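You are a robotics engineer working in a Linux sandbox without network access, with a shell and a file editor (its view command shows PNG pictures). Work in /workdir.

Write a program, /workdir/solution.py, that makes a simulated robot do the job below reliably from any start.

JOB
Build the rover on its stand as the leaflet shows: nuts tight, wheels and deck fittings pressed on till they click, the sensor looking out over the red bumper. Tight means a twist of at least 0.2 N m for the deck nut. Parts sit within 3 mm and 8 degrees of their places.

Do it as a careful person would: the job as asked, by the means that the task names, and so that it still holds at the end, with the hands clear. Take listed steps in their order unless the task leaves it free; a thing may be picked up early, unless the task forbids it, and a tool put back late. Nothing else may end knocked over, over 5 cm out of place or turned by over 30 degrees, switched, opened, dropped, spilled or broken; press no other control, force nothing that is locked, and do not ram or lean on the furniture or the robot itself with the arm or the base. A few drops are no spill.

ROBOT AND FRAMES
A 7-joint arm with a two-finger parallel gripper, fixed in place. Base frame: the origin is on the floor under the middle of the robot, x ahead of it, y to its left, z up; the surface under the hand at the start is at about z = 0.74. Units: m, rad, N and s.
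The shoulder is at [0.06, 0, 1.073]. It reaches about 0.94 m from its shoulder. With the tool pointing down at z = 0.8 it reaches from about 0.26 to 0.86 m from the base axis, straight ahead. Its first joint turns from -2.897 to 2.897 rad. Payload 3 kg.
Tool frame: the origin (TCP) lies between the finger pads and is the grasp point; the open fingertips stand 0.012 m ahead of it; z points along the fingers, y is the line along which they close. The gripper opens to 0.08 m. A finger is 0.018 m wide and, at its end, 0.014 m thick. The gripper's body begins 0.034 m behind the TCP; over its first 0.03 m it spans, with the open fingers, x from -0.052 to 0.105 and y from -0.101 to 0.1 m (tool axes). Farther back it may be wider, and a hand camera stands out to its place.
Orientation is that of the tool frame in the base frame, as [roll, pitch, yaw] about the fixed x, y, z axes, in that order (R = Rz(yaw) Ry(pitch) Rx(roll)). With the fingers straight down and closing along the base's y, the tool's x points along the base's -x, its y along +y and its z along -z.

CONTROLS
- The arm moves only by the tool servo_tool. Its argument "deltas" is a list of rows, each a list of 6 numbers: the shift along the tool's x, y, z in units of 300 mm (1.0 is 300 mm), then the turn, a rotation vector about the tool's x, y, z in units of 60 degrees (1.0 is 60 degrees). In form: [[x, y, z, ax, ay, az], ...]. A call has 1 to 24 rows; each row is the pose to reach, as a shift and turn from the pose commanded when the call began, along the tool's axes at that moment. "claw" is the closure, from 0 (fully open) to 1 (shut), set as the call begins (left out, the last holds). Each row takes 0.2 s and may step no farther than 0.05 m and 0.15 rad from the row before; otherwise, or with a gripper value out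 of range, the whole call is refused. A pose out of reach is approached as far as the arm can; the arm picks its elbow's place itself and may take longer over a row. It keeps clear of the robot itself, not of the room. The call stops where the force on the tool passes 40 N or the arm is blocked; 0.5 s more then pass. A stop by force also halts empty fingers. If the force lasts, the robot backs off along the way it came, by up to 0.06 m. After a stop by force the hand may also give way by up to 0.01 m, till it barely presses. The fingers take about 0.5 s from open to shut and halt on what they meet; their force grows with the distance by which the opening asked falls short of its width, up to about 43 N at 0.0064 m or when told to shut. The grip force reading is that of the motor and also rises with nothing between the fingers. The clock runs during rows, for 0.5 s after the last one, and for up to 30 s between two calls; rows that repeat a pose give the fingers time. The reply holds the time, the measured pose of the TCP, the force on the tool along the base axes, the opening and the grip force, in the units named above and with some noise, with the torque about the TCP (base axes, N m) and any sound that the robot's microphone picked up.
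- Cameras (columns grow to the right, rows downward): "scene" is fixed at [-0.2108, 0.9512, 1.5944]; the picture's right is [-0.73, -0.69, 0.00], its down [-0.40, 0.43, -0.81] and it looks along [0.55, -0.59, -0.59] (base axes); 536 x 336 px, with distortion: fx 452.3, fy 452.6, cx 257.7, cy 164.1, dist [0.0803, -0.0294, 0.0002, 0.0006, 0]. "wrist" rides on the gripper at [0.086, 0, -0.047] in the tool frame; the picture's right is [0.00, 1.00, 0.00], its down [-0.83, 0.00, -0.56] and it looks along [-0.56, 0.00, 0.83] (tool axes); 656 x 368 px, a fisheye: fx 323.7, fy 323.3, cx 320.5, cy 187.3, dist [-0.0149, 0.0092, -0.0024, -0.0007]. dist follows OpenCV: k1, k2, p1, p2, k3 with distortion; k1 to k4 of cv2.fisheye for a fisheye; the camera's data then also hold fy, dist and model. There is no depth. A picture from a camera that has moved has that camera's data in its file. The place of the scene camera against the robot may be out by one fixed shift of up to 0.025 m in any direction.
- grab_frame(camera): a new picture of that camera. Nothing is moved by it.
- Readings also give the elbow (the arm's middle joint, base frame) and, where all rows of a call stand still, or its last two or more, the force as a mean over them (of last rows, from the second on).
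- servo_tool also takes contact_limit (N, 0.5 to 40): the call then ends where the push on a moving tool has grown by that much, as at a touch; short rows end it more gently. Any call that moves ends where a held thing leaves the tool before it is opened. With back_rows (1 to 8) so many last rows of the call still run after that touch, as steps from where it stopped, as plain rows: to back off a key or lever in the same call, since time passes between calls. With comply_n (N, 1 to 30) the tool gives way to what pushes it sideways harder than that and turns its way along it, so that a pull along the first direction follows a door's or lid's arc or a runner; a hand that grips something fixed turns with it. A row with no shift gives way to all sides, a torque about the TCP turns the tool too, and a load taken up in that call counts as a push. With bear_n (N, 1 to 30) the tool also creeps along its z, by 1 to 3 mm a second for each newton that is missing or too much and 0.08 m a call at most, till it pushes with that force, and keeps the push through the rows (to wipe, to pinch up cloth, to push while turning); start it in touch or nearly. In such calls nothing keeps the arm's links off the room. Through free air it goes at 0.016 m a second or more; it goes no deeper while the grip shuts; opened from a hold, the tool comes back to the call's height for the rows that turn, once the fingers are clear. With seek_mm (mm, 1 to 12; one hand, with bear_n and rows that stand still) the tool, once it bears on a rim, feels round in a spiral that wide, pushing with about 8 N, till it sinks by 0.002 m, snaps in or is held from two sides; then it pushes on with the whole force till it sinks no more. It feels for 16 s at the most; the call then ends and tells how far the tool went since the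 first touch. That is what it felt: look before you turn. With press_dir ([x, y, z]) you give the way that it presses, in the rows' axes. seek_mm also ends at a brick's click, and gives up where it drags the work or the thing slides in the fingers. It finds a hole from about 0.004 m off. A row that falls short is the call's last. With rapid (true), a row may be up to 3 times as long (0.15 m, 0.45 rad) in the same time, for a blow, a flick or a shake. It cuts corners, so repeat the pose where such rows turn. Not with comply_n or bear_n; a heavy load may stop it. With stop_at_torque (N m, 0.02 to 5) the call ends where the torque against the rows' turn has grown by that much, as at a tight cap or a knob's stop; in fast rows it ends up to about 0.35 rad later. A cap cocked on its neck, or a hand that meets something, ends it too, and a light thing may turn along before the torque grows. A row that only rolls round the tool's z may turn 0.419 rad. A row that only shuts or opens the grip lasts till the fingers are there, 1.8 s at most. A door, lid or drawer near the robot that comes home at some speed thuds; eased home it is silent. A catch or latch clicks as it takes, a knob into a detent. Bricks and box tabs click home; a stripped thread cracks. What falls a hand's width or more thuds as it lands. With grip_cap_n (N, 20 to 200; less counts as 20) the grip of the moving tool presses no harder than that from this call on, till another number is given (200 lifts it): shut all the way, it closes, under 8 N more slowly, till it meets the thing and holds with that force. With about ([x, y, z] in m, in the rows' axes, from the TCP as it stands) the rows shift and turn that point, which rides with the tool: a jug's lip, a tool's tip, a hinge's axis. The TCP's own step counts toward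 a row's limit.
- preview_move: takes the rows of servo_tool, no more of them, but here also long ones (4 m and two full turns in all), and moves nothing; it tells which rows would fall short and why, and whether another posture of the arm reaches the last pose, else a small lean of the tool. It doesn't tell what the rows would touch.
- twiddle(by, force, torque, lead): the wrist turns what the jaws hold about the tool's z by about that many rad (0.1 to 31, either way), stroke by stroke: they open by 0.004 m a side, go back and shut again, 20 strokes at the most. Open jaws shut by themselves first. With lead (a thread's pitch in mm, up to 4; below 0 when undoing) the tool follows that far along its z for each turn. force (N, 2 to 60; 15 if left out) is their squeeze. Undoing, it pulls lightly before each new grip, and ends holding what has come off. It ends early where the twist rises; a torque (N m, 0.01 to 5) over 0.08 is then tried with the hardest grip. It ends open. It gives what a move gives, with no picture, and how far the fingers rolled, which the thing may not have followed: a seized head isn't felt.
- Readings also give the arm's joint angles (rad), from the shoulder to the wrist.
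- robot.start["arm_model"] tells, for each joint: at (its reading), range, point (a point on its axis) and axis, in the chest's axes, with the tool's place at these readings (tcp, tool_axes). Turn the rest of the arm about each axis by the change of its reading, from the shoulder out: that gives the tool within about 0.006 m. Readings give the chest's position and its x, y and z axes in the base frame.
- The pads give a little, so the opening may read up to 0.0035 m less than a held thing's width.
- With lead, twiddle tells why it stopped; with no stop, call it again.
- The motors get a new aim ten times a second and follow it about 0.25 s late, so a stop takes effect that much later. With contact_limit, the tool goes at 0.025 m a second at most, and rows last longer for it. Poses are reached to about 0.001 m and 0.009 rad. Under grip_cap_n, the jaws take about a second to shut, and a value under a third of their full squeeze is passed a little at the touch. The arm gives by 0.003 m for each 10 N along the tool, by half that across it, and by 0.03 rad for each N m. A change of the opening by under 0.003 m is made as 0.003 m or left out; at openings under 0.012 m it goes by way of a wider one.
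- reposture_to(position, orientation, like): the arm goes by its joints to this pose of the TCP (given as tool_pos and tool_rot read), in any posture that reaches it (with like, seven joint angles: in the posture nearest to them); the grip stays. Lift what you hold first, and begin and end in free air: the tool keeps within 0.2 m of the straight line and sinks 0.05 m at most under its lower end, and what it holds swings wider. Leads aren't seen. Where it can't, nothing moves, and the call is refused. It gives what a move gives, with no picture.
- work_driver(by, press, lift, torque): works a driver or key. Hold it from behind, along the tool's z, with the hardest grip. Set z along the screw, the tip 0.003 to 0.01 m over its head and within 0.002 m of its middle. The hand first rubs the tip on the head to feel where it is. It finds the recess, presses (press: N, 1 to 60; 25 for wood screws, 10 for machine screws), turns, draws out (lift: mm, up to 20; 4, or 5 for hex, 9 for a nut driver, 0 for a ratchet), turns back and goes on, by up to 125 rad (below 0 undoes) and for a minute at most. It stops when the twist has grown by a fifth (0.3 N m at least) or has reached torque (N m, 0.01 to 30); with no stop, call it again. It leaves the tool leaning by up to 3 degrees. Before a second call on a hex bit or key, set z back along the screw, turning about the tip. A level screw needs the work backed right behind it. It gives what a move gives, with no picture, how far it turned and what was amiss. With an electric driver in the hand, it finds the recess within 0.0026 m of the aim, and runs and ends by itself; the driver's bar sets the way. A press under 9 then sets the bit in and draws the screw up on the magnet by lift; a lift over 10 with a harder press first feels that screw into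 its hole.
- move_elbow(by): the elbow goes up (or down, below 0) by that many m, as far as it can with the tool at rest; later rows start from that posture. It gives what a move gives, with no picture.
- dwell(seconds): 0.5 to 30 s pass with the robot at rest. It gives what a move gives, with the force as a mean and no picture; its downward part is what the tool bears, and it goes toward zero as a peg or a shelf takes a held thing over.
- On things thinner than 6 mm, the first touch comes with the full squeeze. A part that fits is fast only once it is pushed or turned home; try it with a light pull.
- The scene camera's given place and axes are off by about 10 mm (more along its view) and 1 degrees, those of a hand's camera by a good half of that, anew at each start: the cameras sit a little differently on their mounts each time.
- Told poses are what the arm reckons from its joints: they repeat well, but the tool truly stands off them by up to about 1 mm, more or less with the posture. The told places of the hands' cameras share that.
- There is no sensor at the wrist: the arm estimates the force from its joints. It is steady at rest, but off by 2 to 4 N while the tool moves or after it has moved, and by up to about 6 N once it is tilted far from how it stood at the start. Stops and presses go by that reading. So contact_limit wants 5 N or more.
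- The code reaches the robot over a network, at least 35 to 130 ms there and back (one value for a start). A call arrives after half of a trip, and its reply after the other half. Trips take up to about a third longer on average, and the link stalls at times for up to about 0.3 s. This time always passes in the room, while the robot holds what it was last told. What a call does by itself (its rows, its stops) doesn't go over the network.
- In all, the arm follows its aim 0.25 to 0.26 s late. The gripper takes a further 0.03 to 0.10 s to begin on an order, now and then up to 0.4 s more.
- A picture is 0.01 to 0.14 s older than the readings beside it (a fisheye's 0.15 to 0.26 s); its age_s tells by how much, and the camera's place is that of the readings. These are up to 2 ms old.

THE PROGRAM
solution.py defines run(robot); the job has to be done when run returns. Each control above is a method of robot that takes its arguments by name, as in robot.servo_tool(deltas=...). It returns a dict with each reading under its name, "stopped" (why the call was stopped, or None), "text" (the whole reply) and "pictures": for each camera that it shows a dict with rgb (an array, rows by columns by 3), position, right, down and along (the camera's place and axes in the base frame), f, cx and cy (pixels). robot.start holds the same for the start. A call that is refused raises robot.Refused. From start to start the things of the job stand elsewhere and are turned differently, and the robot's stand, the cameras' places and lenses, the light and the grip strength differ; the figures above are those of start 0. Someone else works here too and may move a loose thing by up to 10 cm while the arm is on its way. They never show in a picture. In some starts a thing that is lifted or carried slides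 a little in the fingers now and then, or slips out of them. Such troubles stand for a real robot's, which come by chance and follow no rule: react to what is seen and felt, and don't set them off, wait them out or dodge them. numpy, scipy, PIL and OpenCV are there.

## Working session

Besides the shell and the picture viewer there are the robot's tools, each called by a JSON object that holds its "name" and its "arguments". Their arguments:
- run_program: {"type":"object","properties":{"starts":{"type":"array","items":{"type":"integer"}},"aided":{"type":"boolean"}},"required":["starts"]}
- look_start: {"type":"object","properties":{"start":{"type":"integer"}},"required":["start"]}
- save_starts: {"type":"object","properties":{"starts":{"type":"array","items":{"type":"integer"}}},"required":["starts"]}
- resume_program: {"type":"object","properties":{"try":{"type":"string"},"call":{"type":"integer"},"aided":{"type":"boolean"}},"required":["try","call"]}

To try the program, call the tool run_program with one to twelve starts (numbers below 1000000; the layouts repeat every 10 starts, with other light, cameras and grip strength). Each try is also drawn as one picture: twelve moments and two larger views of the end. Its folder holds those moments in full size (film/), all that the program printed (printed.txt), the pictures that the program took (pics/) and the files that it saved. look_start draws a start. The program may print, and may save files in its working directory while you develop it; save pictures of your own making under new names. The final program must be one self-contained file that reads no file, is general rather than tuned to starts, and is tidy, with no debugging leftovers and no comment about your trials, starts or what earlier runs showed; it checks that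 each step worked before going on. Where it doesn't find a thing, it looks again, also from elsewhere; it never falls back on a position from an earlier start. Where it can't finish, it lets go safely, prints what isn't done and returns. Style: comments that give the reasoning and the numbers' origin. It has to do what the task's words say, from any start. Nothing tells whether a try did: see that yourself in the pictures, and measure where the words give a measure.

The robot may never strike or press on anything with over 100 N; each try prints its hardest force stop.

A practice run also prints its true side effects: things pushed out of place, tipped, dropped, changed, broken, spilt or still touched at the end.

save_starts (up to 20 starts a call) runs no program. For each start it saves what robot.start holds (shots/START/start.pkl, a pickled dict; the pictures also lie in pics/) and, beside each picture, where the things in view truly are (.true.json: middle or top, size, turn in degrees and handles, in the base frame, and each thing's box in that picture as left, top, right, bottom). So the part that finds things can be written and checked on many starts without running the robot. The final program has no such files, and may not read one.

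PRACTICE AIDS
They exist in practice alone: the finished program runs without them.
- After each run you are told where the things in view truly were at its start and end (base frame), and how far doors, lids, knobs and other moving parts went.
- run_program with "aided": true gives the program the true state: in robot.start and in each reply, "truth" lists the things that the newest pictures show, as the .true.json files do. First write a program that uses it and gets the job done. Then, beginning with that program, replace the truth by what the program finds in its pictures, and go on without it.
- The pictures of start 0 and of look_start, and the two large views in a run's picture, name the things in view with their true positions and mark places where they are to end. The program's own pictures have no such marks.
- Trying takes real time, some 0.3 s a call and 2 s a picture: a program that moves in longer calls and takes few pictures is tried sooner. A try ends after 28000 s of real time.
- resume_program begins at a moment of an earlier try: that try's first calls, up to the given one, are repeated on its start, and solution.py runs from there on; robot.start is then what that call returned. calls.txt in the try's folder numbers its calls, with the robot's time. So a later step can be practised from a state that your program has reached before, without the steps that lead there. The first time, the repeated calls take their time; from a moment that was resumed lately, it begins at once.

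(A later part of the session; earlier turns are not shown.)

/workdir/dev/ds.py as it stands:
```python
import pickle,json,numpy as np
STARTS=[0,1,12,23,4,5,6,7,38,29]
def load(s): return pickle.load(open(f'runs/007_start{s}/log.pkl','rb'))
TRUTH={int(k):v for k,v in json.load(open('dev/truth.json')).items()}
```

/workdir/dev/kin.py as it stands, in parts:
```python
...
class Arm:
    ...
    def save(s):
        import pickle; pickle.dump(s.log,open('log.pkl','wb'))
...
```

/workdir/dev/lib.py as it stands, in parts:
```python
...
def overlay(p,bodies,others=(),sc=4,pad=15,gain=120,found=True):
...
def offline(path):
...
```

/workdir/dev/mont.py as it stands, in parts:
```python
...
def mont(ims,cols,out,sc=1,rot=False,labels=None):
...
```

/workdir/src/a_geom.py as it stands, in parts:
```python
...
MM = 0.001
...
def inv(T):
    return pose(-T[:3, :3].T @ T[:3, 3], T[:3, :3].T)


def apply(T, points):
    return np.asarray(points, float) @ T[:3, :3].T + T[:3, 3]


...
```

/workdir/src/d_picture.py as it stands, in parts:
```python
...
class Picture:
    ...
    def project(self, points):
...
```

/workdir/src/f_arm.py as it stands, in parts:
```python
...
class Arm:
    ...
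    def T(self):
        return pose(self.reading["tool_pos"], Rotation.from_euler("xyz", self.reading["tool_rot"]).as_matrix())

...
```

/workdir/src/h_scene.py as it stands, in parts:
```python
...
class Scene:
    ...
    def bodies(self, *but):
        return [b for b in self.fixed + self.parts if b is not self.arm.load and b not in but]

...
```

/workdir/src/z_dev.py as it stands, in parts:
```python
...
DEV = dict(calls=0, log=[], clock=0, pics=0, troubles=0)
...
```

```bash
cd /workdir; cat dev/lib.py; cat src/z_dev.py | head -170; ls runs/026_start50322 | grep -v '^[ps][0-9]' ; ls runs/026_start50322 | grep -E '^[ps]0(09|10|11)'
```

```text
import sys,glob,pickle,json; sys.path.insert(0,'dev')
for f in sorted(glob.glob('src/[a-z]_*.py')): exec(compile(open(f).read(),f,'exec'))
from mont import mont
from ds import *
np.set_printoptions(suppress=True,linewidth=170,precision=3)
def overlay(p,bodies,others=(),sc=4,pad=15,gain=120,found=True):
    E=[Edges(p,b,[o for o in list(bodies)+list(others) if o is not b]) for b in bodies]; E=[e for e in E if len(e.points)]
    U=p.project(np.vstack([apply(b.T,b.shape.points) for b in bodies]))
    lo=np.clip(U.min(0)-pad,0,p.size-20).astype(int);hi=np.clip(U.max(0)+pad,lo+20,p.size).astype(int)
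    im=np.clip(p.rgb[lo[1]:hi[1],lo[0]:hi[0]]*gain,0,255).astype(np.uint8)
    im=cv2.resize(im,None,fx=sc,fy=sc,interpolation=cv2.INTER_CUBIC)
    for e in E:
        e.search(2); r=e.misfit()
        for u,w,s,m in zip(e.pixels(),e.weight,e.strength,r):
            c=(0,255,0) if s>0.3 and abs(m)<0.7 else (255,0,255)
            cv2.circle(im,tuple((((u-lo+0.5)*sc-0.5)*4).astype(int)),5 if w>0.3 else 2,c,-1,cv2.LINE_AA,2)
    return im
class Dummy:
    class Refused(Exception): pass
def offline(path):
    S=pickle.load(open(path,'rb')); P=S if 'state' in S else None
    if P: S=P['state']
    r=Dummy(); r.start={**S['reading'],**S['model']}
    job=Job(r); thaw(job,S); DEV['job']=job; DEV['model']=S['model']
    if P:
        DEV['truth']=P['truth']
        job.pic=Picture(P['data']['wrist'],job.arm.mount,fingers(job.arm.T,job.arm.opening))
    return job
LOG=sys.stdout


# ---- development hooks -----------------------------------------------------
import pickle, base64, zlib, traceback
np.set_printoptions(suppress=True, linewidth=200, precision=4)
SHAPES = dict(CHASSIS=CHASSIS, STAND=STAND, CRADLE=CRADLE, LEAFLET=LEAFLET)
DEV = dict(calls=0, log=[], clock=0, pics=0, troubles=0)


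LOG = open("log.txt", "a") if "mont" not in dir() and "glob" not in dir() else None


def note(*a):
    print(f"[{DEV['calls']} t{DEV['clock']:.0f} c{time.process_time():.0f}]",
          *[round(float(x), 4) if isinstance(x, (float, np.floating)) else x for x in a], file=LOG, flush=True)


def mm(T):
    return f"{np.round(T[:3, 3] / MM, 2)} {np.round(rotvec(T) / DEG, 2)}"


class Spy:
    def __init__(self, robot):
        self._r, self.start, self.Refused = robot, dict(robot.start), robot.Refused

    def inject(self, k):
        job = DEV["job"]; arm = job.arm
        names = [f.name for f in traceback.extract_stack()]
        if not arm.load or "travel" not in names or "install" not in names or DEV.get("busy"):
            return None
        kind = arm.load.kind
        if DEV.setdefault("drops", []).count(kind.name) >= (kind.count + 1) // 2 or RNG.random() > INJECT:
            return None
        at = [apply(arm.T, np.array(d[:3]) * 0.3) for d in k["deltas"]]
        c = [i for i, p in enumerate(at) if np.linalg.norm((p - job.scene.chassis.middle)[:2]) < 0.15]
        if not c or np.linalg.norm((at[0] - at[-1])[:2]) < 0.01:
            return None
        i = RNG.choice(c)
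        DEV["busy"] = True; DEV["drops"].append(kind.name)
        self.servo_tool(deltas=k["deltas"][:i + 1])
        self.servo_tool(deltas=[[0.0] * 6] * 2, claw=closure(arm.opening + 0.006))
        r = dict(self.servo_tool(deltas=[[0.0] * 6], claw=1.0))
        DEV["busy"] = False
        note("## DROP", kind.name, "at", np.round(apply(inv(job.scene.chassis.T), at[i]) / MM))
        r["stopped"] = "the held thing left the tool"; r["text"] += "\nstopped: the held thing left the tool"
        return r

    def __getattr__(self, name):
        def call(**k):
            if INJECT and name == "servo_tool" and (r := self.inject(k)):
                return r
            DEV["calls"] += 1
            r = getattr(self._r, name)(**k)
            DEV["clock"] = r.get("clock", DEV["clock"])
            if name == "grab_frame":
                DEV["pics"] += 1
                DEV["truth"] = r.get("truth")
                arm = DEV["job"].arm
                pickle.dump(dict(data=r["pictures"], truth=r.get("truth"), state=freeze(DEV["job"])),
                            open(f"p{DEV['calls']:04d}.pkl", "wb"))
            else:
                extra = [l for l in r["text"].split("\n") if l.split(":")[0] not in (
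                    "clock", "tool_pos", "tool_rot", "force", "wrist_torque", "grip_width", "grasp_force", "joint angles",
                    "elbow", "chest position", "chest axes", "joints allow a turn about the tool's z of", "mean force")]
                o = " ".join(f"{a}={np.round(b, 3) if a != 'deltas' else len(b)}" for a, b in k.items())
                extra = [e for e in extra if not e.startswith("stops so far")]
                extra = [e.replace("the force on the tool changed by as much as was asked; the commanded pose now lies on the row's line, as far along as the tool got", "TOUCH") for e in extra]
                if extra or set(k) - {"deltas", "claw", "contact_limit", "seconds"}:
                    note("   ", name, o, "F", r["force"], "M", r["wrist_torque"], "w", r["grip_width"], extra)
            return r
        return call


def freeze(job):
    sc, arm = job.scene, job.arm
    names = {id(v): k for k, v in SHAPES.items()}
    plain = lambda o: {k: v for k, v in vars(o).items() if k not in ("shape", "kind")}
    return dict(calls=DEV["calls"], mount=arm.mount, model=DEV["model"], table=sc.table,
                reading={k: v for k, v in arm.reading.items() if k not in ("pictures", "truth")},
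                leaflet=sc.leaflet and sc.leaflet.T, fixed=[(names[id(b.shape)], b.T) for b in sc.fixed],
                parts=[(p.kind.name, plain(p)) for p in sc.parts],
                load=sc.parts.index(arm.load) if arm.load else None, hold=arm.hold,
                grasp=job.hand.grasp and vars(job.hand.grasp), origin=job.hand.origin,
                seats=[[sc.parts.index(z.part) if z.part in sc.parts else None for z in step] for step in job.steps])


def thaw(job, S):
    sc, arm = job.scene, job.arm
    DEV["calls"], arm.mount, sc.table = S["calls"], S["mount"], S["table"]
    sc.leaflet = None if S["leaflet"] is None else Body(LEAFLET, S["leaflet"])
    if S["fixed"]:
        sc.chassis = Part(ROVER, S["fixed"][0][1])
        sc.fixed = [sc.chassis] + [Body(SHAPES[n], T) for n, T in S["fixed"][1:]]
    for n, v in S["parts"]:
        p = Part(KINDS[n], v["T"])
        vars(p).update(v)
        sc.parts.append(p)
    arm.load, arm.hold = None if S["load"] is None else sc.parts[S["load"]], S["hold"]
    if S.get("grasp"):
        job.hand.grasp, job.hand.origin = Grasp(0, 0, 0, 0), S["origin"]
        vars(job.hand.grasp).update(S["grasp"])
    for step, row in zip(job.steps, S["seats"]):
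        for z, i in zip(step, row):
            z.part = None if i is None else sc.parts[i]


def checkpoint(job, what=""):
    job.arm.call("dwell", seconds=0.5)
    pickle.dump(freeze(job), open(f"s{DEV['calls']:04d}.pkl", "wb"))
    note("== CHECKPOINT", DEV["calls"], what)


def truly(body, frame=np.eye(4)):
    t = [t for t in DEV.get("truth") or [] if "centre" in t]
    if not t:
        return ""
    b = min(t, key=lambda t: np.linalg.norm(t["centre"] - body.middle))
    return f"truth {b['name']} off {np.round((body.middle - b['centre']) @ frame[:3, :3] / MM, 1)} yaw {b.get('yaw')} tilt {b.get('tilt')}"


INJECT = 0  #INJECT
RNG = np.random.default_rng()
STATE = None  #STATE
SCRIPT = None  #SCRIPT


def run(robot):
    spy = Spy(robot)
    S = STATE and pickle.loads(zlib.decompress(base64.b64decode(STATE)))
    if S:
        spy.start = {**S["reading"], **{k: v for k, v in robot.start.items()}, **S["model"]}
    DEV["model"] = {k: spy.start[k] for k in ("arm_model", "chest position", "chest axes")}
    job = DEV["job"] = Job(spy)
    if S:
        thaw(job, S)
    try:
        if SCRIPT:
            exec(SCRIPT, {**globals(), "job": job, "arm": job.arm, "scene": job.scene})
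        else:
            try:
                if not job.scene.chassis:
                    job.scene.survey()
                    checkpoint(job, "survey")
                for step in job.steps:
                    try:
                        job.do(step)
                    except Stuck as reason:
                        note("STUCK", reason); print("STUCK", reason)
                        if not INJECT or step[0].kind.name in ("deck",):
                            raise
                        k = step[0].kind; k.count -= sum(not z.part for z in step) - len(job.scene.loose(k))
                        if k.name == "motor":
                            job.steps[5][:] = [w for w, m in zip(job.steps[5], step) if m.part]
                        if k.name == "spacer":
                            job.steps[4][:] = [w for w, m in zip(job.steps[4], step) if m.part]
            except (Trouble, Stuck) as reason:
                print("GIVING UP", reason)
                note("GIVING UP", reason)
            job.stand_clear()
            print("left:", [seat.kind.name for seat in job.free_seats()])
    except Exception:
        print(traceback.format_exc()[-600:])
        note(traceback.format_exc())
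    note("end; pictures", DEV["pics"])
calls.txt
film
film.png
log.txt
pics
printed.txt
solution.py
p0091.pkl
p0096.pkl
p0103.pkl
p0105.pkl
p0107.pkl
p0109.pkl
p0112.pkl
p0114.pkl
p0116.pkl
p0118.pkl
s0110.pkl
```

```bash
cd /workdir; cat src/e_find.py
```

```text
# ---------------------------------------------------------------------------
# Finding things: colour blobs say where to try, a drawn template says how the
# thing lies, and its edges then give the exact pose.
# ---------------------------------------------------------------------------
UNKNOWN = COLOUR["hand"]


def match_table():
    """MATCH[expected, seen]: +1 where a pixel bears a paint out, -1 where it belies it."""
    M = 2 * np.eye(len(PAINT)) - 1
    c = COLOUR
    M[c["brass"], c["yellow"]] = 1
    M[[c["brass"], c["yellow"]], c["wood"]] = 0  # yellow blurred into grey
    M[c["white"], c["wood"]] = 0  # white lit by the cradle
    M[c["label"], [c["white"], c["table"], c["black"], c["wood"]]] = 1, 0, 0, 0  # it has print on it
    M[c["steel"], [c["table"], c["white"], c["black"]]] = 0, 0.6, -0.4
    M[c["hole"], [c["table"], c["black"], c["wood"], c["yellow"], c["white"], c["orange"]]] = 0.5, 1, 0.5, 0, 0, 0
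    M[:, UNKNOWN] = M[UNKNOWN] = M[c["table"]] = 0
    return M


MATCH = match_table()
# The same for what lies behind a part.  The table may be in shade or in the sun.
BACK = MATCH.copy()
BACK[COLOUR["table"], :UNKNOWN] = -1
BACK[COLOUR["table"], [COLOUR["table"], COLOUR["white"], COLOUR["black"]]] = 0.3, 0, 0
BACK[COLOUR["white"], COLOUR["table"]] = BACK[COLOUR["steel"], COLOUR["table"]] = 0.3


def paints(picture):
    """The paint of each pixel.  The limits lie midway between the paints' hues and saturations."""
    hue, sat, value = cv2.split(cv2.cvtColor(cv2.GaussianBlur(picture.rgb, (3, 3), 0.6), cv2.COLOR_RGB2HSV))
    hue = (hue + 60) % 360 - 60
    label = np.where(sat < 0.33, COLOUR["table"], UNKNOWN).astype(np.uint8)
    label[(value < 0.45) & (sat < 0.5)] = COLOUR["black"]
    for name, low, high, least in (("wood", 20, 48, 0.33), ("blue", 205, 240, 0.5), ("red", -25, 11, 0.5),
                                   ("orange", 11, 30, 0.66), ("yellow", 31, 64, 0.62), ("green", 95, 155, 0.33)):
        label[(hue > low) & (hue < high) & (sat > least) & (value > (0.45 if name == "wood" else 0.18))] = COLOUR[name]
    # White is grey that is brighter than any 45 mm square of grey it could be part of.
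    grey = label == COLOUR["table"]
    span = (picture.eye[2] - TABLE_Z) / max(-picture.T[2, 2], 0.6)
    square = np.ones((int(picture.focal[0] * 0.045 / span) | 1,) * 2, np.uint8)
    inner = cv2.erode(grey.astype(np.uint8), np.ones((5, 5), np.uint8)) > 0
    floor = cv2.erode(np.where(inner, cv2.blur(value, (5, 5)), 9).astype(np.float32), square)
    ground = cv2.dilate(np.where(floor < 9, floor, 0).astype(np.float32), square)
    label[grey & (value > 1.2 * ground)] = COLOUR["white"]
    columns, rows = np.meshgrid(*map(np.arange, picture.size))
    label[~picture.inside(np.dstack([columns, rows]), 1)] = UNKNOWN
    return cover(picture, label, picture.hand)


def cover(picture, label, bodies):
    """Blot these bodies out of a picture of labels."""
    for body in bodies:
        for solid in body.shape.solids:
            points = apply(body.T @ solid.T, solid.points)
            points = points[unit(points - picture.eye) @ picture.T[:3, 2] > 0.3]
            if len(points) > 2:
                hull = cv2.convexHull(np.round(picture.project(points)).astype(np.int32))
                cv2.fillConvexPoly(label, hull, UNKNOWN)
                cv2.polylines(label, [hull], True, UNKNOWN, 3)
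    return label


def blobs(picture, label, colour, z):
    """Middle (at height z) and area of each patch of one paint."""
    mask = cv2.morphologyEx((label == colour).astype(np.uint8), cv2.MORPH_OPEN, np.ones((2, 2), np.uint8))
    _, _, stats, centres = cv2.connectedComponentsWithStats(mask)
    keep = np.flatnonzero(stats[1:, 4] > 12) + 1
    if not len(keep):
        return []
    points = picture.on_plane(centres[keep], z)
    areas = stats[keep, 4] * ((points - picture.eye) ** 2).sum(1) / picture.focal.prod()
    return list(zip(points, areas))


def template(picture, body, count, others=()):
    """A grid of pixels over the body, the paint that each should show, and the grid's pitch."""
    reach = picture.focal[0] * body.shape.radius / np.linalg.norm(body.middle - picture.eye) * 1.1
    steps = np.linspace(-reach, reach, count)
    pixels = picture.project(body.middle) + np.stack(np.meshgrid(steps, steps), -1).reshape(-1, 2)
    _, colour, normal, owner = cast([body, *others], picture.eye, picture.rays(pixels))
    colour[(colour == COLOUR["white"]) & (normal[:, 2] < 0.7)] = COLOUR["steel"]  # in shade it is as grey as the table
    hit = owner[:, 0] == 0
    return pixels[hit], colour[hit], steps[1] - steps[0]


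def look_up(label, pixels):
    u = np.clip(np.round(pixels).astype(int), 0, np.array(label.shape[::-1]) - 1)
    return label[u[..., 1], u[..., 0]]


def slide(picture, label, body, count, stride):
    """Slide the body's template over the labels: the best share of it borne out, and the pose there."""
    pixels, colour, pitch = template(picture, body, count)
    steps = np.arange(-6, 7) * pitch * stride
    shifts = np.stack(np.meshgrid(steps, steps), -1).reshape(-1, 2)
    score = MATCH[colour, look_up(label, pixels + shifts[:, None])].sum(1) - 1e-3 * np.abs(shifts).sum(1)
    best = score.argmax()
    middle = picture.on_plane(picture.project(body.middle) + shifts[best], body.middle[2])[0]
    return score[best] / max(len(colour), 1), moved(body.T, middle - body.middle)


def spun(T, about, angle):
    """T turned about the upright through a point."""
    return pose(about) @ rot_z(angle) @ pose(-about) @ T


def guesses(picture, label, kind, rests, spot):
    """The poses near the spot under which the kind best covers the labels."""
    rough = []
    for rest in rests:
        alike = kind.fold if abs(rest[2, 2]) > 0.9 else 1
        turns = 24 // alike if alike else 1
        trials = [slide(picture, label, Part(kind, shift(*spot[:2]) @ rot_z(i * 15 * DEG) @ rest), 20, 1.2)
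                  for i in range(turns)]
        rough += [t for i, t in enumerate(trials) if t[0] >= max(trials[i - 1][0], trials[(i + 1) % turns][0])]
    rough.sort(key=lambda t: -t[0])
    fine = [max((slide(picture, label, Part(kind, spun(T, apply(T, kind.shape.middle), a * DEG)), 32, 0.4)
                 for a in (0, -5, 5, -10, 10)), key=lambda t: t[0])
            for share, T in rough[:4] if share > max(0.1, 0.65 * rough[0][0])]
    return [T for share, T in fine if share > max(0.15, 0.7 * max(f[0] for f in fine))]


def likeness(body, pictures, others):
    """How well the paints agree, from -1 to 1.  Small patches, like a wheel's cap, weigh more than their share."""
    total, count = np.zeros(len(PAINT)), np.zeros(len(PAINT))
    for picture in pictures:
        pixels, colour, _ = template(picture, body, 40, others)
        seen = look_up(picture.labels, pixels)
        told = (seen != UNKNOWN) & (~np.isin(colour, (COLOUR["steel"], COLOUR["label"])) | (MATCH[colour, seen] != 0))
        np.add.at(total, colour[told], MATCH[colour, seen][told])
        np.add.at(count, colour[told], 1)
    return (total / np.sqrt(count + 9)).sum() / max((count / np.sqrt(count + 9)).sum(), 1e-6)


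def seeing(body, pictures, most):
    """The nearest of the pictures that have the body in their frame."""
    fit_in = [p for p in pictures if p.inside(p.project(body.middle), 8)]
    return sorted(fit_in, key=lambda p: np.linalg.norm(p.eye - body.middle))[:most]


def hidden(body, eye, others):
    """The share of the body that other things hide from the eye."""
    sight = apply(body.T, body.shape.points[::len(body.shape.points) // 30]) - eye
    return np.mean(cast(near(body, others), eye, unit(sight))[0] < np.linalg.norm(sight, axis=1) - 3 * MM)


def near(body, others, distance=0.12):
    return [o for o in others if o is not body and
            np.linalg.norm(o.middle - body.middle) < distance + o.shape.radius + body.shape.radius]


# A part on the table may shift and turn on it; the table's height is known to about half a millimetre.
ON_TABLE = np.array([10 * MM, 10 * MM, 0.3 * MM, 0.2 * DEG, 0.2 * DEG, 20 * DEG])
WIDE = 9, 6, 4, 3, 2, 2  # reaches (px) for a fit that may start some 5 mm off
SURE = 0.45  # a score that only the real thing gets, even from afar
FAIR = 0.33  # look-alikes stay under 0.3
GLIMPSE = 8  # edges of less weight than this, some 25 px of them, prove little


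def judge(part, pictures, others, slack=ON_TABLE, axes=None, reaches=(6, 4, 3, 2, 2)):
    """Fit the part and score it from 0 to 1 by its edges and its paints."""
    others = near(part, others)
    share, part.weight = fit(part, pictures, others, slack, axes, reaches)
    part.share = share * min(part.weight / GLIMPSE, 1)
    part.score = part.share * max(likeness(part, pictures, others), 0)
    return part.score


def overlap(a, b):
    inner = apply(a.T, 0.5 * (a.shape.points[::5] + a.shape.middle))
    return b.distance(inner).min() < 0


def search(kind, wanted, pictures, known, where, fallen=False, **play):
    """What looks like this kind at places that `where` admits, the best first."""
    rests = kind.laid + kind.fallen * fallen
    height = apply(rests[0], kind.shape.middle)[2]
    size = kind.shape.radius ** 2
    seeds = []
    for picture in pictures:
        label = cover(picture, picture.labels.copy(), known)
        seeds += [(np.linalg.norm(spot - picture.eye) * (1 + abs(np.log(area / size / 1.3))), spot, picture, label)
                  for spot, area in blobs(picture, label, kind.key, height)
                  if 0.08 * size < area < 8 * size and where(spot)]
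    best = []
    for _, spot, picture, label in sorted(seeds, key=lambda s: s[0]):
        if any(p.score > SURE and np.linalg.norm(p.middle - spot) < 0.9 * kind.shape.radius for p in best):
            continue
        for T in guesses(picture, label, kind, rests, spot):
            part = Part(kind, T)
            judge(part, seeing(part, pictures, 3), known, **play)
            rivals = [p for p in best if overlap(part, p)]
            if part.score > max([0.1] + [p.score for p in rivals]) and \
                    not any(overlap(part, o) for o in near(part, known, 0)):
                best = [p for p in best if p not in rivals] + [part]
        if sum(p.score > SURE for p in best) >= wanted:
            break
    return sorted(best, key=lambda p: -p.score)


@functools.cache
def surface(kind):
    """About 200 points all over a kind, from its middle, with their normals and paints."""
    random, middle, rows = np.random.default_rng(0), 2 * EZ, []
    body = Body(kind.shape, pose(middle - kind.shape.middle))
    for along in unit(random.normal(size=(60, 3))):
        eye = middle - along
        rays = unit(along + random.uniform(-1, 1, (40, 2)) @ frame(along, EX)[:3, :2].T * kind.shape.radius)
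        depth, colour, normal, owner = cast([body], eye, rays)
        rows.append(np.c_[eye + rays * depth[:, None] - middle, normal, colour][owner[:, 0] == 0])
    rows = random.permutation(np.vstack(rows))[:200]
    colour = rows[:, 6].astype(int)
    return rows[:, :3], rows[:, 3:6], np.where(colour == COLOUR["white"], COLOUR["steel"], colour)


class Backdrop:
    """What a picture would show, at every third pixel, if there were only the known bodies."""

    def __init__(self, picture, known):
        self.picture = picture
        self.pixels = np.dstack(np.meshgrid(*(np.arange(0, n, 3) for n in picture.size)))
        self.rays = picture.rays(self.pixels).reshape(*self.pixels.shape[:2], 3)
        depth, colour, _, _ = cast(known, picture.eye, self.rays.reshape(-1, 3))
        self.depth, self.colour = depth.reshape(self.rays.shape[:2]), colour.reshape(self.rays.shape[:2])

    def unexplained(self, kind):
        """Where a paint of this kind shows that is not expected: the points on the backdrop, and the rays to them."""
        seen = look_up(self.picture.labels, self.pixels)
        own = (seen == kind.key) | (seen == COLOUR["table"]) & (kind.key == COLOUR["white"])
        odd = cv2.erode((own & (BACK[self.colour, seen] <= 0)).astype(np.uint8), np.ones((2, 2), np.uint8)) > 0
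        return np.c_[self.picture.eye + self.rays[odd] * self.depth[odd, None], self.rays[odd]]

    def gain(self, points, normals, colour):
        """How much better the picture is explained by each of these sets of surface points."""
        view = self.picture.eye - points
        span, pixels = np.linalg.norm(view, axis=-1), self.picture.project(points)
        seen = look_up(self.picture.labels, pixels)
        shown = np.maximum((normals * view).sum(-1) / span, 0) * (span < look_up(self.depth, pixels / 3) + 3 * MM)
        return (shown * (MATCH[colour, seen] - BACK[look_up(self.colour, pixels / 3), seen])).sum(-1)


# A part that leans on something may be any way round.
ASKEW = np.r_[[4 * MM] * 3, [8 * DEG] * 3]


def rummage(kind, pictures, known, where):
    """Look, where `where` admits, for a part that has fallen on something: neither its height nor its lie is known.

    Random poses in front of the unexplained patches are improved step by step; the best is returned, or None."""
    backdrops, random = [Backdrop(p, known) for p in pictures], np.random.default_rng(0)
    patches = np.vstack([b.unexplained(kind) for b in backdrops])
    (points, normals, colour), size = surface(kind), kind.shape.radius
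    patches = patches[where(patches[:, :3] - patches[:, 3:] * size)]
    if len(patches) < 4:
        return None

    def gain(R, p):
        at, facing = points @ R.transpose(0, 2, 1) + p[:, None], normals @ R.transpose(0, 2, 1)
        sunk = np.maximum(TABLE_Z - at[..., 2].min(1) - 2 * MM, 0)
        return sum(b.gain(at, facing, colour) for b in backdrops) - 5 * sunk / MM - 1000 * ~where(p)

    def jolts(n, angle):
        return Rotation.from_rotvec(random.normal(0, angle, (n, 3))).as_matrix()

    n = 2400
    lies = np.array([rot_z(a * DEG) @ rest for rest in kind.rests for a in range(0, 360, 10)])[:, :3, :3]
    picks = random.choice(patches, n)
    R = jolts(n, 0.3) @ random.choice(lies, n)
    p = picks[:, :3] - picks[:, 3:] * random.uniform(0, size + 0.01, (n, 1)) + random.normal(0, 0.3 * size, (n, 3))
    value = gain(R, p)
    for stage, keep in enumerate((100, 60, 60, 40, 40, 24, 24, 16, 16, 12)):
        best, brood, scale = np.argsort(-value)[:keep], 900 // keep, 0.8 ** stage
        R, p = np.repeat(R[best], brood, 0), np.repeat(p[best], brood, 0)
        child = np.arange(len(p)) % brood > 0  # the first of each brood is the parent itself
        R[child] = jolts(child.sum(), 0.25 * scale) @ R[child]
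        p[child] += random.normal(0, (0.1 * size + 2 * MM) * scale, (child.sum(), 3))
        value = gain(R, p).reshape(keep, brood)
        best = np.arange(keep) * brood + value.argmax(1)
        R, p, value = R[best], p[best], value.max(1)
    parts = [Part(kind, pose(p[i], R[i]) @ pose(-kind.shape.middle) @ flip)
             for i in np.argsort(-value)[:5] if value[i] > 0 for flip in kind.flips]
    for part in parts:
        judge(part, pictures, known, ASKEW, reaches=WIDE)
    parts = [part for part in parts if rests_on(part, known)]
    # A pose that hides a piece of the part may score as well as the true one, but it accounts for fewer edges.
    least = 0.85 * max([part.score for part in parts], default=0)
    return max((part for part in parts if part.score >= least), key=lambda p: p.score * p.weight, default=None)


def slide_outline(picture, slope, part):
    """Slide the part's outline up to 25 mm over the slopes of brightness: the best score, and the part there."""
    edges = Edges(picture, part, [])
    if not len(edges.points):
        return 0, part
    reach = 0.025 * picture.focal[0] / np.linalg.norm(part.middle - picture.eye)
    shifts = np.stack(np.meshgrid(*[np.arange(-reach, reach, 2)] * 2), -1).reshape(-1, 1, 2)
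    pixels, normal, weight = (a[::len(a) // 40 + 1] for a in (edges.pixels(), edges.normal, edges.weight))
    gx, gy = sample(slope, pixels + shifts).transpose(2, 0, 1)
    # An edge counts in full from 4 % of the brightness a pixel on; one that runs across it counts against it.
    merit = np.abs(gx * normal[:, 0] + gy * normal[:, 1]) - np.abs(gx * normal[:, 1] - gy * normal[:, 0])
    score = np.clip(merit / 0.04, -1, 1) @ weight / (weight.sum() + 2)
    middle = picture.on_plane(picture.project(part.middle) + shifts[score.argmax()], part.middle[2])[0]
    return score.max(), Part(part.kind, moved(part.T, middle - part.middle))


def trace(kind, pictures, known, spots):
    """Look round these spots on the table for a part by its outline alone.  The best is returned, or None.

    That finds a white part in deep shade, where it is as grey as the table."""
    lies = [rot_z(a * DEG) @ rest for rest in kind.rests
            for a in range(0, 360 if kind.fold else 180 if abs(rest[2, 2]) < 0.5 else 1, 20)]
    trials = []
    for picture in pictures:
        light = np.log(cv2.GaussianBlur(picture.rgb.mean(2), (0, 0), 1) + 0.05)
        slope = np.dstack(np.gradient(light)[::-1])
        slope[cover(picture, picture.labels.copy(), known) == UNKNOWN] = 0
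        for spot in spots:
            parts = [Part(kind, shift(*spot[:2]) @ T) for T in lies]
            if seeing(parts[0], [picture], 1) and hidden(parts[0], picture.eye, known) < 1:
                trials += [slide_outline(picture, slope, part) for part in parts]
    parts = [part for _, part in sorted(trials, key=lambda t: -t[0])[:20]]
    for part in parts:
        judge(part, pictures, known)
    note("trace", [(round(float(t[0]), 2), round(float(t[1].share), 2), round(t[1].weight)) for t in sorted(trials, key=lambda t: -t[0])[:20:2]])  #D
    parts = [p for p in parts if p.weight > 2 * GLIMPSE and not any(overlap(p, o) for o in near(p, known, 0))]
    return max(parts, key=lambda p: p.share, default=None)


def rests_on(part, known):
    """Whether the part touches the table or a body, and is not sunk in one."""
    points = part.points
    distance = np.min([points[:, 2] - TABLE_Z] + [b.distance(points) for b in near(part, known, 0.01)], 0)
    return distance.min() < 4 * MM and np.mean(distance < -2 * MM) < 0.2


# Till its mount is trued up, the camera may be off in any direction.
UNTRUE = {"slack": np.r_[[10 * MM] * 3, 1.5 * DEG, 1.5 * DEG, 20 * DEG], "reaches": (9, 9, 6, 6, 4, 3, 2, 2)}


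def levelled(T):
    """The chassis stands level, at a known height."""
    return shift(*T[:2, 3], ROVER.rests[0][2, 3]) @ rot_z(heading(T[:, 0]))


def sighting(chassis, picture):
    """The chassis' edges, found wherever this one picture shows them.

    Its walls lie only 3 mm apart, so a search from where they are expected could take one for the other."""
    seen = Part(ROVER, chassis.T)
    for count, stride in ((20, 1.2), (32, 0.4)):
        seen.T = slide(picture, picture.labels, seen, count, stride)[1]
    share, _ = fit(seen, [picture], [], **UNTRUE)
    edges = Edges(picture, seen, [])
    if len(edges.points):
        edges.search(2)
        edges.body, edges.weight = chassis, edges.weight * share ** 4  # a poor match hardly counts
    return edges


def calibrate(chassis, pictures, mount):
    """Fit the chassis and the camera's mount together.  Returns the mount and the agreement of the edges.

    The told place of the camera is off by about 6 mm and 0.6 degrees, always alike.  Each
    picture is also off by a little of its own, since the arm's readings are not exact."""
    slack = np.r_[[8 * MM] * 3, [1 * DEG] * 3,
                  1, 1, 0.15 * MM, 1e-5, 1e-5, 1,
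                  np.tile([0.15 * MM] * 3 + [0.03 * DEG] * 3, len(pictures))]
    x = np.r_[mount[:3, 3], rotvec(mount), np.zeros(len(slack) - 6)]
    home = levelled(chassis.T)
    edges = [(j, e) for j, p in enumerate(pictures) if len((e := sighting(chassis, p)).points)]
    for reach in (100, 20, 6, 5, 3, 2, 2):
        if reach < 6:  # now the sightings agree, and the edges are sought again where they are expected
            stand = [Body(STAND, chassis.T)]
            edges = [(j, e) for j, p in enumerate(pictures) if len((e := Edges(p, chassis, stand)).points)]
            for _, e in edges:
                e.search(reach)
        for _ in range(3):
            H = np.diag(1 / slack ** 2)
            g = -H @ x
            for j, e in edges:
                r, camera = e.misfit(), -e.jacobian(e.picture.T)
                J = np.hstack([camera, e.jacobian(pose(chassis.T[:3, 3])), camera])
                k = np.r_[0:12, 12 + 6 * j:18 + 6 * j]
                w = e.weight * e.strength / (1 + (r / (0.3 * reach)) ** 2) ** 2
                H[np.ix_(k, k)] += J.T @ (w[:, None] * J)
                g[k] += J.T @ (w * r)
            x = x + np.linalg.solve(H, g)
            chassis.T = moved(home @ turn(x[9:12]), x[6:9])
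            for picture, d in zip(pictures, x[12:].reshape(-1, 6)):
                picture.T = picture.told @ twist(x[:6]) @ twist(d)
    return twist(x[:6]), agreement([e for _, e in edges])[0]


def find_leaflet(pictures, chassis):
    """The leaflet leans back at 60 degrees behind the rover; its white foot is a long straight edge on the table."""
    back, across = np.meshgrid(np.arange(0.1, 0.5, 0.004), np.arange(-0.6, 0.6, 0.005), indexing="ij")
    grid = np.stack([-back, across, 0 * back], -1)
    best = -np.inf, None
    for yaw in np.arange(-26, 27, 2) * DEG:
        F = pose(np.r_[chassis.T[:2, 3], TABLE_Z]) @ rot_z(heading(chassis.T[:, 0]) + yaw)
        step, count = np.zeros((2, len(back) - 3, back.shape[1]))
        for picture in pictures:
            pixels = picture.project(apply(F, grid))
            white, seen = sample(picture.rgb, pixels).min(2), look_up(picture.labels, pixels) != UNKNOWN
            both = seen[3:] & seen[:-3]
            step += both * (np.clip(white[3:] - np.maximum(white[:-3], 0.85), 0, 0.35) - 0.1)
            count += both
        score = cv2.blur(step / np.maximum(count, 1), (int(LEAFLET_WIDTH / 0.005), 1), borderType=cv2.BORDER_CONSTANT)
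        i, j = np.unravel_index(score.argmax(), score.shape)
        if score[i, j] > best[0]:
            best = score[i, j], F @ pose(grid[i + 1, j]) @ rot_y(60 * DEG)
    return Body(LEAFLET, best[1]) if best[0] > 0.06 else None
```

```bash
cd /workdir; export OMP_NUM_THREADS=1; cat dev/mont.py; cat > dev/t60.py <<'E'
exec(open('dev/lib.py').read())
ims=[]
for n in (96,103,105,107,109,112,114,116):
    job=offline(f'runs/026_start50322/p{n:04d}.pkl'); p=job.pic; sc=job.scene
    seat=job.steps[1]
    print(n,[ (i,bool(s.part)) for i,s in enumerate(seat)])
    for t in DEV['truth']:
        if 'motor' in t['name'] or 'chassis' in t['name']: print('  ',t['name'],np.round(apply(inv(sc.chassis.T),np.array(t['centre']))/MM,1),t.get('yaw'),t.get('tilt'))
    c=p.project(sc.chassis.middle)
    im=np.clip(p.rgb*120,0,255).astype(np.uint8)
    x0=int(np.clip(c[0]-170,0,656-340)); y0=int(np.clip(c[1]-130,0,368-260))
    ims.append(cv2.resize(im[y0:y0+260,x0:x0+340],None,fx=1.5,fy=1.5,interpolation=cv2.INTER_CUBIC))
for s in seat: print(np.round(s.T[:3,3]/MM,1))
from PIL import Image
Image.fromarray(np.vstack([np.hstack(ims[:4]),np.hstack(ims[4:])])).save('v/a.png')
E
python3 dev/t60.py
```

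```text
import sys,pickle,cv2,numpy as np
def mont(ims,cols,out,sc=1,rot=False,labels=None):
    o=[]
    for i,im in enumerate(ims):
        im=np.ascontiguousarray(im[::-1,::-1] if rot else im)
        im=cv2.resize(im,None,fx=sc,fy=sc,interpolation=cv2.INTER_CUBIC)
        if labels: cv2.putText(im,str(labels[i]),(4,16),0,0.55,(255,0,255),2)
        o.append(im)
    h=max(i.shape[0] for i in o);w=max(i.shape[1] for i in o)
    o=[cv2.copyMakeBorder(i,0,h-i.shape[0],0,w-i.shape[1],0) for i in o]
    while len(o)%cols:o.append(o[0]*0)
    cv2.imwrite(out,np.vstack([np.hstack(o[i:i+cols]) for i in range(0,len(o),cols)])[:,:,::-1])
96 [(0, True), (1, False), (2, False), (3, True)]
   drive motor [ 36.5 -48.1  42.5] 46.0 90
   drive motor [-39.1 -47.4  10.5] -135.0 90
   drive motor [39.3 48.1 10.5] 45.0 90
   drive motor [ 101.6 -104.6  -43.5] -120.0 90
103 [(0, True), (1, True), (2, False), (3, True)]
   drive motor [ 37.3 -47.7  12.5] 45.0 90
   drive motor [-39.1 -47.9  10.5] -135.0 90
   drive motor [39.2 47.8 10.5] 45.0 90
   drive motor [ 101.8 -104.8  -43.5] -120.0 90
105 [(0, True), (1, True), (2, False), (3, True)]
   drive motor [ 37.3 -47.7  12.5] 45.0 90
   drive motor [-39.1 -47.9  10.5] -135.0 90
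   drive motor [39.2 47.8 10.5] 45.0 90
   drive motor [ 101.8 -104.8  -43.5] -120.0 90
107 [(0, True), (1, True), (2, False), (3, True)]
   drive motor [ 37.3 -47.7  12.5] 45.0 90
   drive motor [-39.1 -47.9  10.5] -135.0 90
   drive motor [39.2 47.8 10.5] 45.0 90
   drive motor [ 101.8 -104.8  -43.5] -120.0 90
109 [(0, True), (1, True), (2, False), (3, True)]
   drive motor [ 37.3 -47.7  12.5] 45.0 90
   drive motor [-39.1 -47.9  10.5] -135.0 90
   drive motor [39.2 47.8 10.5] 45.0 90
   drive motor [ 101.8 -104.8  -43.5] -120.0 90
112 [(0, True), (1, False), (2, False), (3, True)]
   drive motor [ 37.3 -47.7  12.5] 45.0 90
   drive motor [-39.1 -47.9  10.5] -135.0 90
   drive motor [39.2 47.8 10.5] 45.0 90
   drive motor [ 101.8 -104.8  -43.5] -120.0 90
114 [(0, True), (1, False), (2, False), (3, True)]
   drive motor [ 37.3 -47.7  12.5] 45.0 90
   drive motor [-39.1 -47.9  10.5] -135.0 90
   drive motor [39.2 47.8 10.5] 45.0 90
   drive motor [ 101.8 -104.8  -43.5] -120.0 90
116 [(0, True), (1, False), (2, False), (3, True)]
   drive motor [ 37.3 -47.7  12.5] 45.0 90
   drive motor [-39.1 -47.9  10.5] -135.0 90
   drive motor [39.2 47.8 10.5] 45.0 90
   drive motor [ 101.8 -104.8  -43.5] -120.0 90
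[39. 40. 11.]
[ 39. -40.  11.]
[-39.  40.  11.]
[-39. -40.  11.]
```

View /workdir/v/a.png

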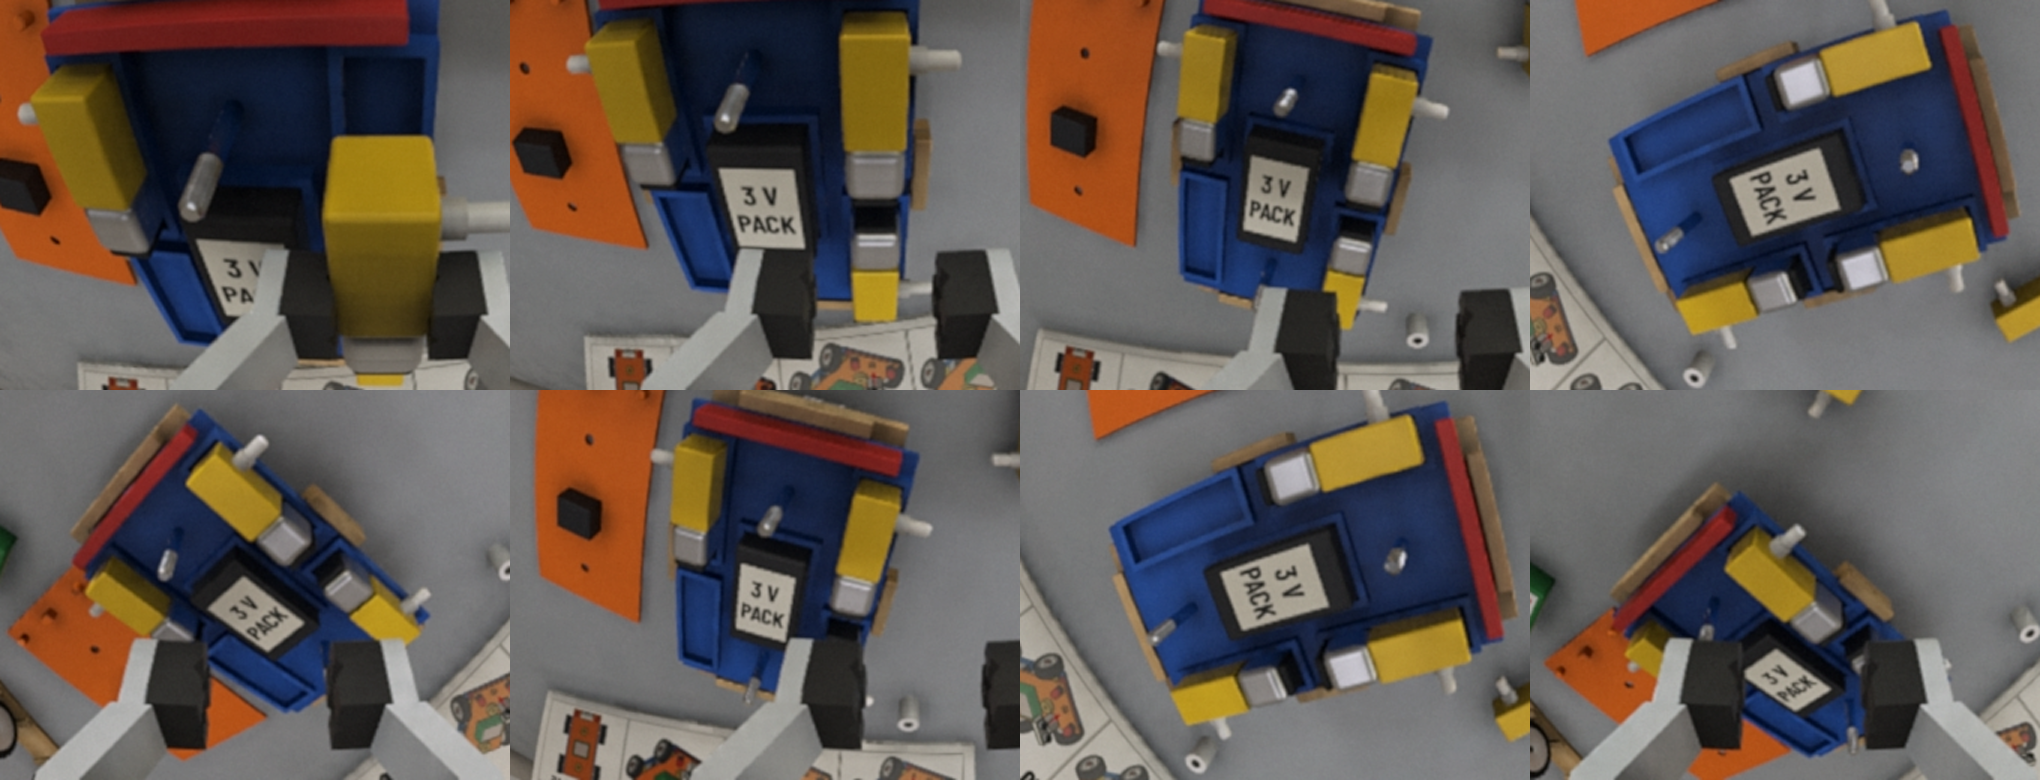

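```bash
cd /workdir; export OMP_NUM_THREADS=1; cat > dev/t61.py <<'E'
exec(open('dev/lib.py').read())
job=offline(f'runs/026_start50322/s0128.pkl'); sc=job.scene
for p in sc.parts:
    if p.kind.name=='motor': print(p.fitted,np.round(apply(inv(sc.chassis.T),p.middle)/MM,1),p.score,p.share,p.weight,p.T[2,:3])
g=[p for p in sc.parts if p.kind.name=='motor'][-1]
ims=[]
for n in (112,114,116):
    j=offline(f'runs/026_start50322/p{n:04d}.pkl')
    ims.append(overlay(j.pic,[g],j.scene.bodies(),pad=40))
mont(ims,3,'v/a.png')
E
python3 dev/t61.py; sed -n 1,142p src/c_shapes.py
```

```text
True [39.2 48.  11. ] 0.5903020455506297 0.8351155989987984 115.18661702970488 [ 0. -0. -1.]
False [  60. -165.  -43.] 0.5021554815526442 0.8664819019814173 145.659699944262 [0. 0. 1.]
True [-39.1 -48.   11. ] 0.48980080680002475 0.8842042525415188 99.34400731087258 [-0.  0. -1.]
False [ -14.9 -670.3  -43. ] 0.5017468779153916 0.7141928889146807 10.789795947458796 [-0.  0. -1.]


# ---------------------------------------------------------------------------
# The things of the job, in mm, as measured in close pictures.  The chassis'
# frame lies on its plate, with x toward the red bumper.
# ---------------------------------------------------------------------------
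def pocket(x, y, a, b):
    """Walls 3 mm thick and 6 mm high round a floor of 2a by 2b."""
    return [box("blue", (x - a - 3.1, x + a + 3.1), (y + s * b, y + s * (b + 3.1)), (0, 6.1)) for s in (-1, 1)] + \
           [box("blue", (x + s * a, x + s * (a + 3.1)), (y - b, y + b), (0, 6.1)) for s in (-1, 1)]


CORNERS = list(itertools.product((1, -1), (1, -1)))
CHASSIS = Shape(
    box("blue", 83.9, 52.8, (-4, 0)),
    box("red", (77, 84), 45, (0, 14.2), 1),
    *pocket(0, 0, 29.35, 17.35),
    *[wall for sx, sy in CORNERS for wall in pocket(39 * sx, 40 * sy, 31.35, 9.85)],
    *[rod("blue", 2.7, EZ, (0, 22), (52 * s, 0, 0)) for s in (1, -1)],
    *[rod("steel", 3.1, EZ, (22, 39.6), (52 * s, 0, 0), 2) for s in (1, -1)],
    box("wood", 92, 45, (-9, -4)),
    box("wood", 18, 60, (-9, -4)),
    *[box("wood", (85 * s, 92 * s), 30, (-4, 1.8)) for s in (1, -1)],
    *[box("wood", 18, (54 * s, 60 * s), (-4, 1.8)) for s in (1, -1)])
STAND = Shape(box("wood", 70, 30, (-54, -9)))
DECK = Shape(
    box("orange", (-84, 108), 50, (0, 4)),
    box("black", 12.1, 15.1, (4, 20), 1),
    *[rod("hole", 3.5, EZ, (-0.02, 4.02), (52 * s, 0, 0)) for s in (1, -1)],
    *[rod("orange", 3.1, EZ, (4, 11.5), (95, 38 * s, 0)) for s in (1, -1)],
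    box("orange", (91.5, 98.5), 5, (4, 12.5)))
PACK = Shape(box("black", 28.9, 16.9, 9.5, 1.5), box("label", 20, 13, (9.4, 9.52)))
MOTOR = Shape(
    box("yellow", (-31, 7.5), 9.4, 11, 1),
    box("steel", (7.5, 26.5), 8.5, 11, 3),
    box("black", (26.5, 30.7), 7.6, 9.3, 1),
    rod("white", 3.9, EY, (9.4, 15.4), (-19.5, 0, 0)),
    rod("white", 2.8, EY, (15.4, 25.4), (-19.5, 0, 0), 0.5))
SPACER = Shape(rod("white", 7.4, EZ, (-11, 11)), rod("hole", 3.2, EZ, (-11.02, 11.02)))
NUT = Shape(rod("brass", 12.6, EZ, (-3, 7)), rod("brass", 7.8, EZ, (-7, -3)), rod("hole", 3, EZ, (-7.02, 7.02)))
WHEEL = Shape(
    rod("black", 27.9, EZ, (-10, 10), bevel=3),
    rod("white", 20.5, EZ, (-10.02, 10.02)),
    rod("hole", 2.8, EZ, (-10.04, 0)),
    rod("red", 4.4, EZ, (0, 10.5)))
# One wheel's half of a cradle: the board and two chocks.
CRADLE = Shape(box("wood", 50, 20, (0, 5)), *[box("wood", (17 * s, 23 * s), 20, (5, 10)) for s in (1, -1)])
CONTROL = Shape(box("green", 21.8, 27.8, 11, 1.5), box("label", 18, 24, (10.9, 11.02)))
BEACON = Shape(rod("black", 8, EZ, (0, 9.2)), rod("red", 7.9, EZ, (9.2, 16)), ball("red", 7.88, (0, 0, 16)))
SENSOR = Shape(
    box("white", 10, 11, (0, 25.7), 0.5),
    box("white", (-8.6, 2.6), 23, (25.7, 46), 1.5),
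    *[rod("steel", 7.3, EX, (2.6, 12.6), (0, 12.6 * s, 36)) for s in (1, -1)],
    *[rod("black", 6.6, EX, (2.6, 12.62), (0, 12.6 * s, 36)) for s in (1, -1)])
LEAFLET_WIDTH = 0.43
LEAFLET = Shape(box("paper", (-310, 0), 220, (-3, 0)))

# The hand in the tool frame: its tapering bar, the box opposite the camera, the camera, the wrist.
PALM = Shape(
    box("hand", 20, 101, (-60, -34)),
    box("hand", 26, 102, (-85, -55)),
    box("hand", 32, 102, (-145, -80)),
    box("hand", (-52, -20), 20, (-82, -45)),
    box("hand", (20, 105), 22, (-90, -58)),
    box("hand", (72, 97), 22, (-60, -52)),
    box("hand", (72, 88), 22, (-52, -45)),
    box("hand", 48, 48, (-230, -110)))
# One finger, with its pad at y = 0.
FINGER = Shape(
    box("hand", 9, (0, 14.2), (-7, 12)),
    box("hand", 9.5, (2, 18), (-13, -7)),
    box("hand", 10, (5, 22.5), (-19, -13)),
    box("hand", 10.5, (9, 26), (-36, -19)))


def fingers(tool, opening):
    return [Body(FINGER, tool @ rot_z(a) @ shift(y=opening / 2)) for a in (0, np.pi)]


def resting(shape, T):
    """The shape turned as by T, lying on the table with its middle over the origin."""
    return moved(T, np.r_[-apply(T, shape.middle)[:2], TABLE_Z - apply(T, shape.points)[:, 2].min()])


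class Kind:
    """What the parts of one kind have in common.

    key    the colour by which to spot one.
    ups    its own axes that may point up when it lies on the table; the first `usual` of
           them are how it is laid out, the others how it may lie after a fall.
    grips  (point in mm, closing axis, width in mm), the best first.
    fold   in how many turns about its z it looks alike; 0 for a round part.
    rise   how many mm above the grip's point to hold it, so that the fingertips clear its seat."""

    def __init__(self, name, count, shape, key, ups, usual, grips, fold, rise=0):
        self.name, self.count, self.shape, self.key = name, count, shape, COLOUR[key]
        self.fold, self.rise = fold, rise * MM
        # The turns that leave it as it was; a spacer goes on either way up.
        self.alike = np.array([rot_z(a * DEG) @ rot_x(b) for a in range(0, 360, 360 // (fold or 24))
                               for b in ((0, np.pi) if name == "spacer" else (0,))])
        self.flips = [np.eye(4)]  # the turns after which it looks much the same from afar
        self.grips = [(np.array(point) * MM, axis, width * MM) for point, axis, width in grips]
        self.rests = [resting(shape, inv(frame(up, EX if abs(up[0]) < 0.5 else EZ))) for up in ups]
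        self.laid, self.fallen = self.rests[:usual], self.rests[usual:]


# Laid face down, the sensor rests on its eyes and its foot, 4 degrees off level.
FACE_DOWN = np.array([-np.cos(4 * DEG), 0, np.sin(4 * DEG)])
KINDS = {k.name: k for k in (
    Kind("deck", 1, DECK, "orange", [EZ], 1, [((0, 0, 19), EY, 30), ((0, 0, 19), EX, 24)], 1),
    Kind("wheel", 4, WHEEL, "black", [EZ, EY, -EZ], 0, [((0, 0, 0), EY, 56), ((0, 0, 0), EZ, 20)], 0, 5),
    Kind("control unit", 1, CONTROL, "green", [EZ, -EZ, EX, EY], 1,
         [((0, 0, 0), EX, 44), ((0, 0, 0), EY, 56), ((0, 0, 0), EZ, 22)], 2, 4),
    Kind("power pack", 1, PACK, "black", [EZ, -EZ, EY, EX], 1,
         [((0, 0, 0), EY, 34), ((0, 0, 0), EX, 58), ((0, 0, 0), EZ, 19)], 2, 11),
    Kind("motor", 4, MOTOR, "yellow", [EZ, -EZ, EY, EX], 2,
         [((-2.5, 0, 0), EY, 19), ((-2.5, 0, 0), EZ, 22), ((0, 0, 0), EX, 62)], 1, 11),
    Kind("nut", 2, NUT, "yellow", [EZ, EY, -EZ], 1, [((0, 0, 0), EY, 25.5), ((0, 0, 0), EZ, 14)], 0, 7.5),
    Kind("beacon", 2, BEACON, "red", [EY, EZ], 1, [((0, 0, 11), EY, 16), ((0, 0, 12), EZ, 24)], 0, 4),
    Kind("sensor", 1, SENSOR, "white", [FACE_DOWN, EZ, EX, -EZ], 1,
         [((-2, 0, 36), EY, 46), ((0, 0, 12), EY, 22), ((-2, 0, 23), EZ, 46)], 1, 4),
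    Kind("spacer", 2, SPACER, "white", [EZ, EY], 1, [((0, 0, 0), EY, 14.8), ((0, 0, 0), EZ, 22)], 0, 6))}
KINDS["wheel"].laid = [moved(KINDS["wheel"].rests[1], 5 * MM * EZ)]  # it stands on the board of its cradle
KINDS["wheel"].flips.append(rot_x(np.pi))
KINDS["nut"].flips.append(rot_x(np.pi))
KINDS["motor"].flips += [rot_x(a * DEG) for a in (90, 180, 270)]
ROVER = Kind("chassis", 1, CHASSIS, "blue", [EZ], 1, [], 1)
ROVER.rests[0][2, 3] += 45 * MM  # the stand's pedestal


class Part(Body):
    def __init__(self, kind, T):
        super().__init__(kind.shape, T)
        self.kind, self.fitted = kind, False
        self.weight = self.share = 0.0  # how much of its edges was in view, and what share of that was met
        self.score = 0.0  # how well it matched in all
        self.vouched = False  # whether it was seen from several sides after a trouble
        self.cleared = None  # the pose in which it was found to stay within reach as the rover grows

    def off(self, T):
        """How far its farthest point is from where it would be at T."""
        return np.linalg.norm(self.points - apply(T, self.shape.points), axis=1).max()
```

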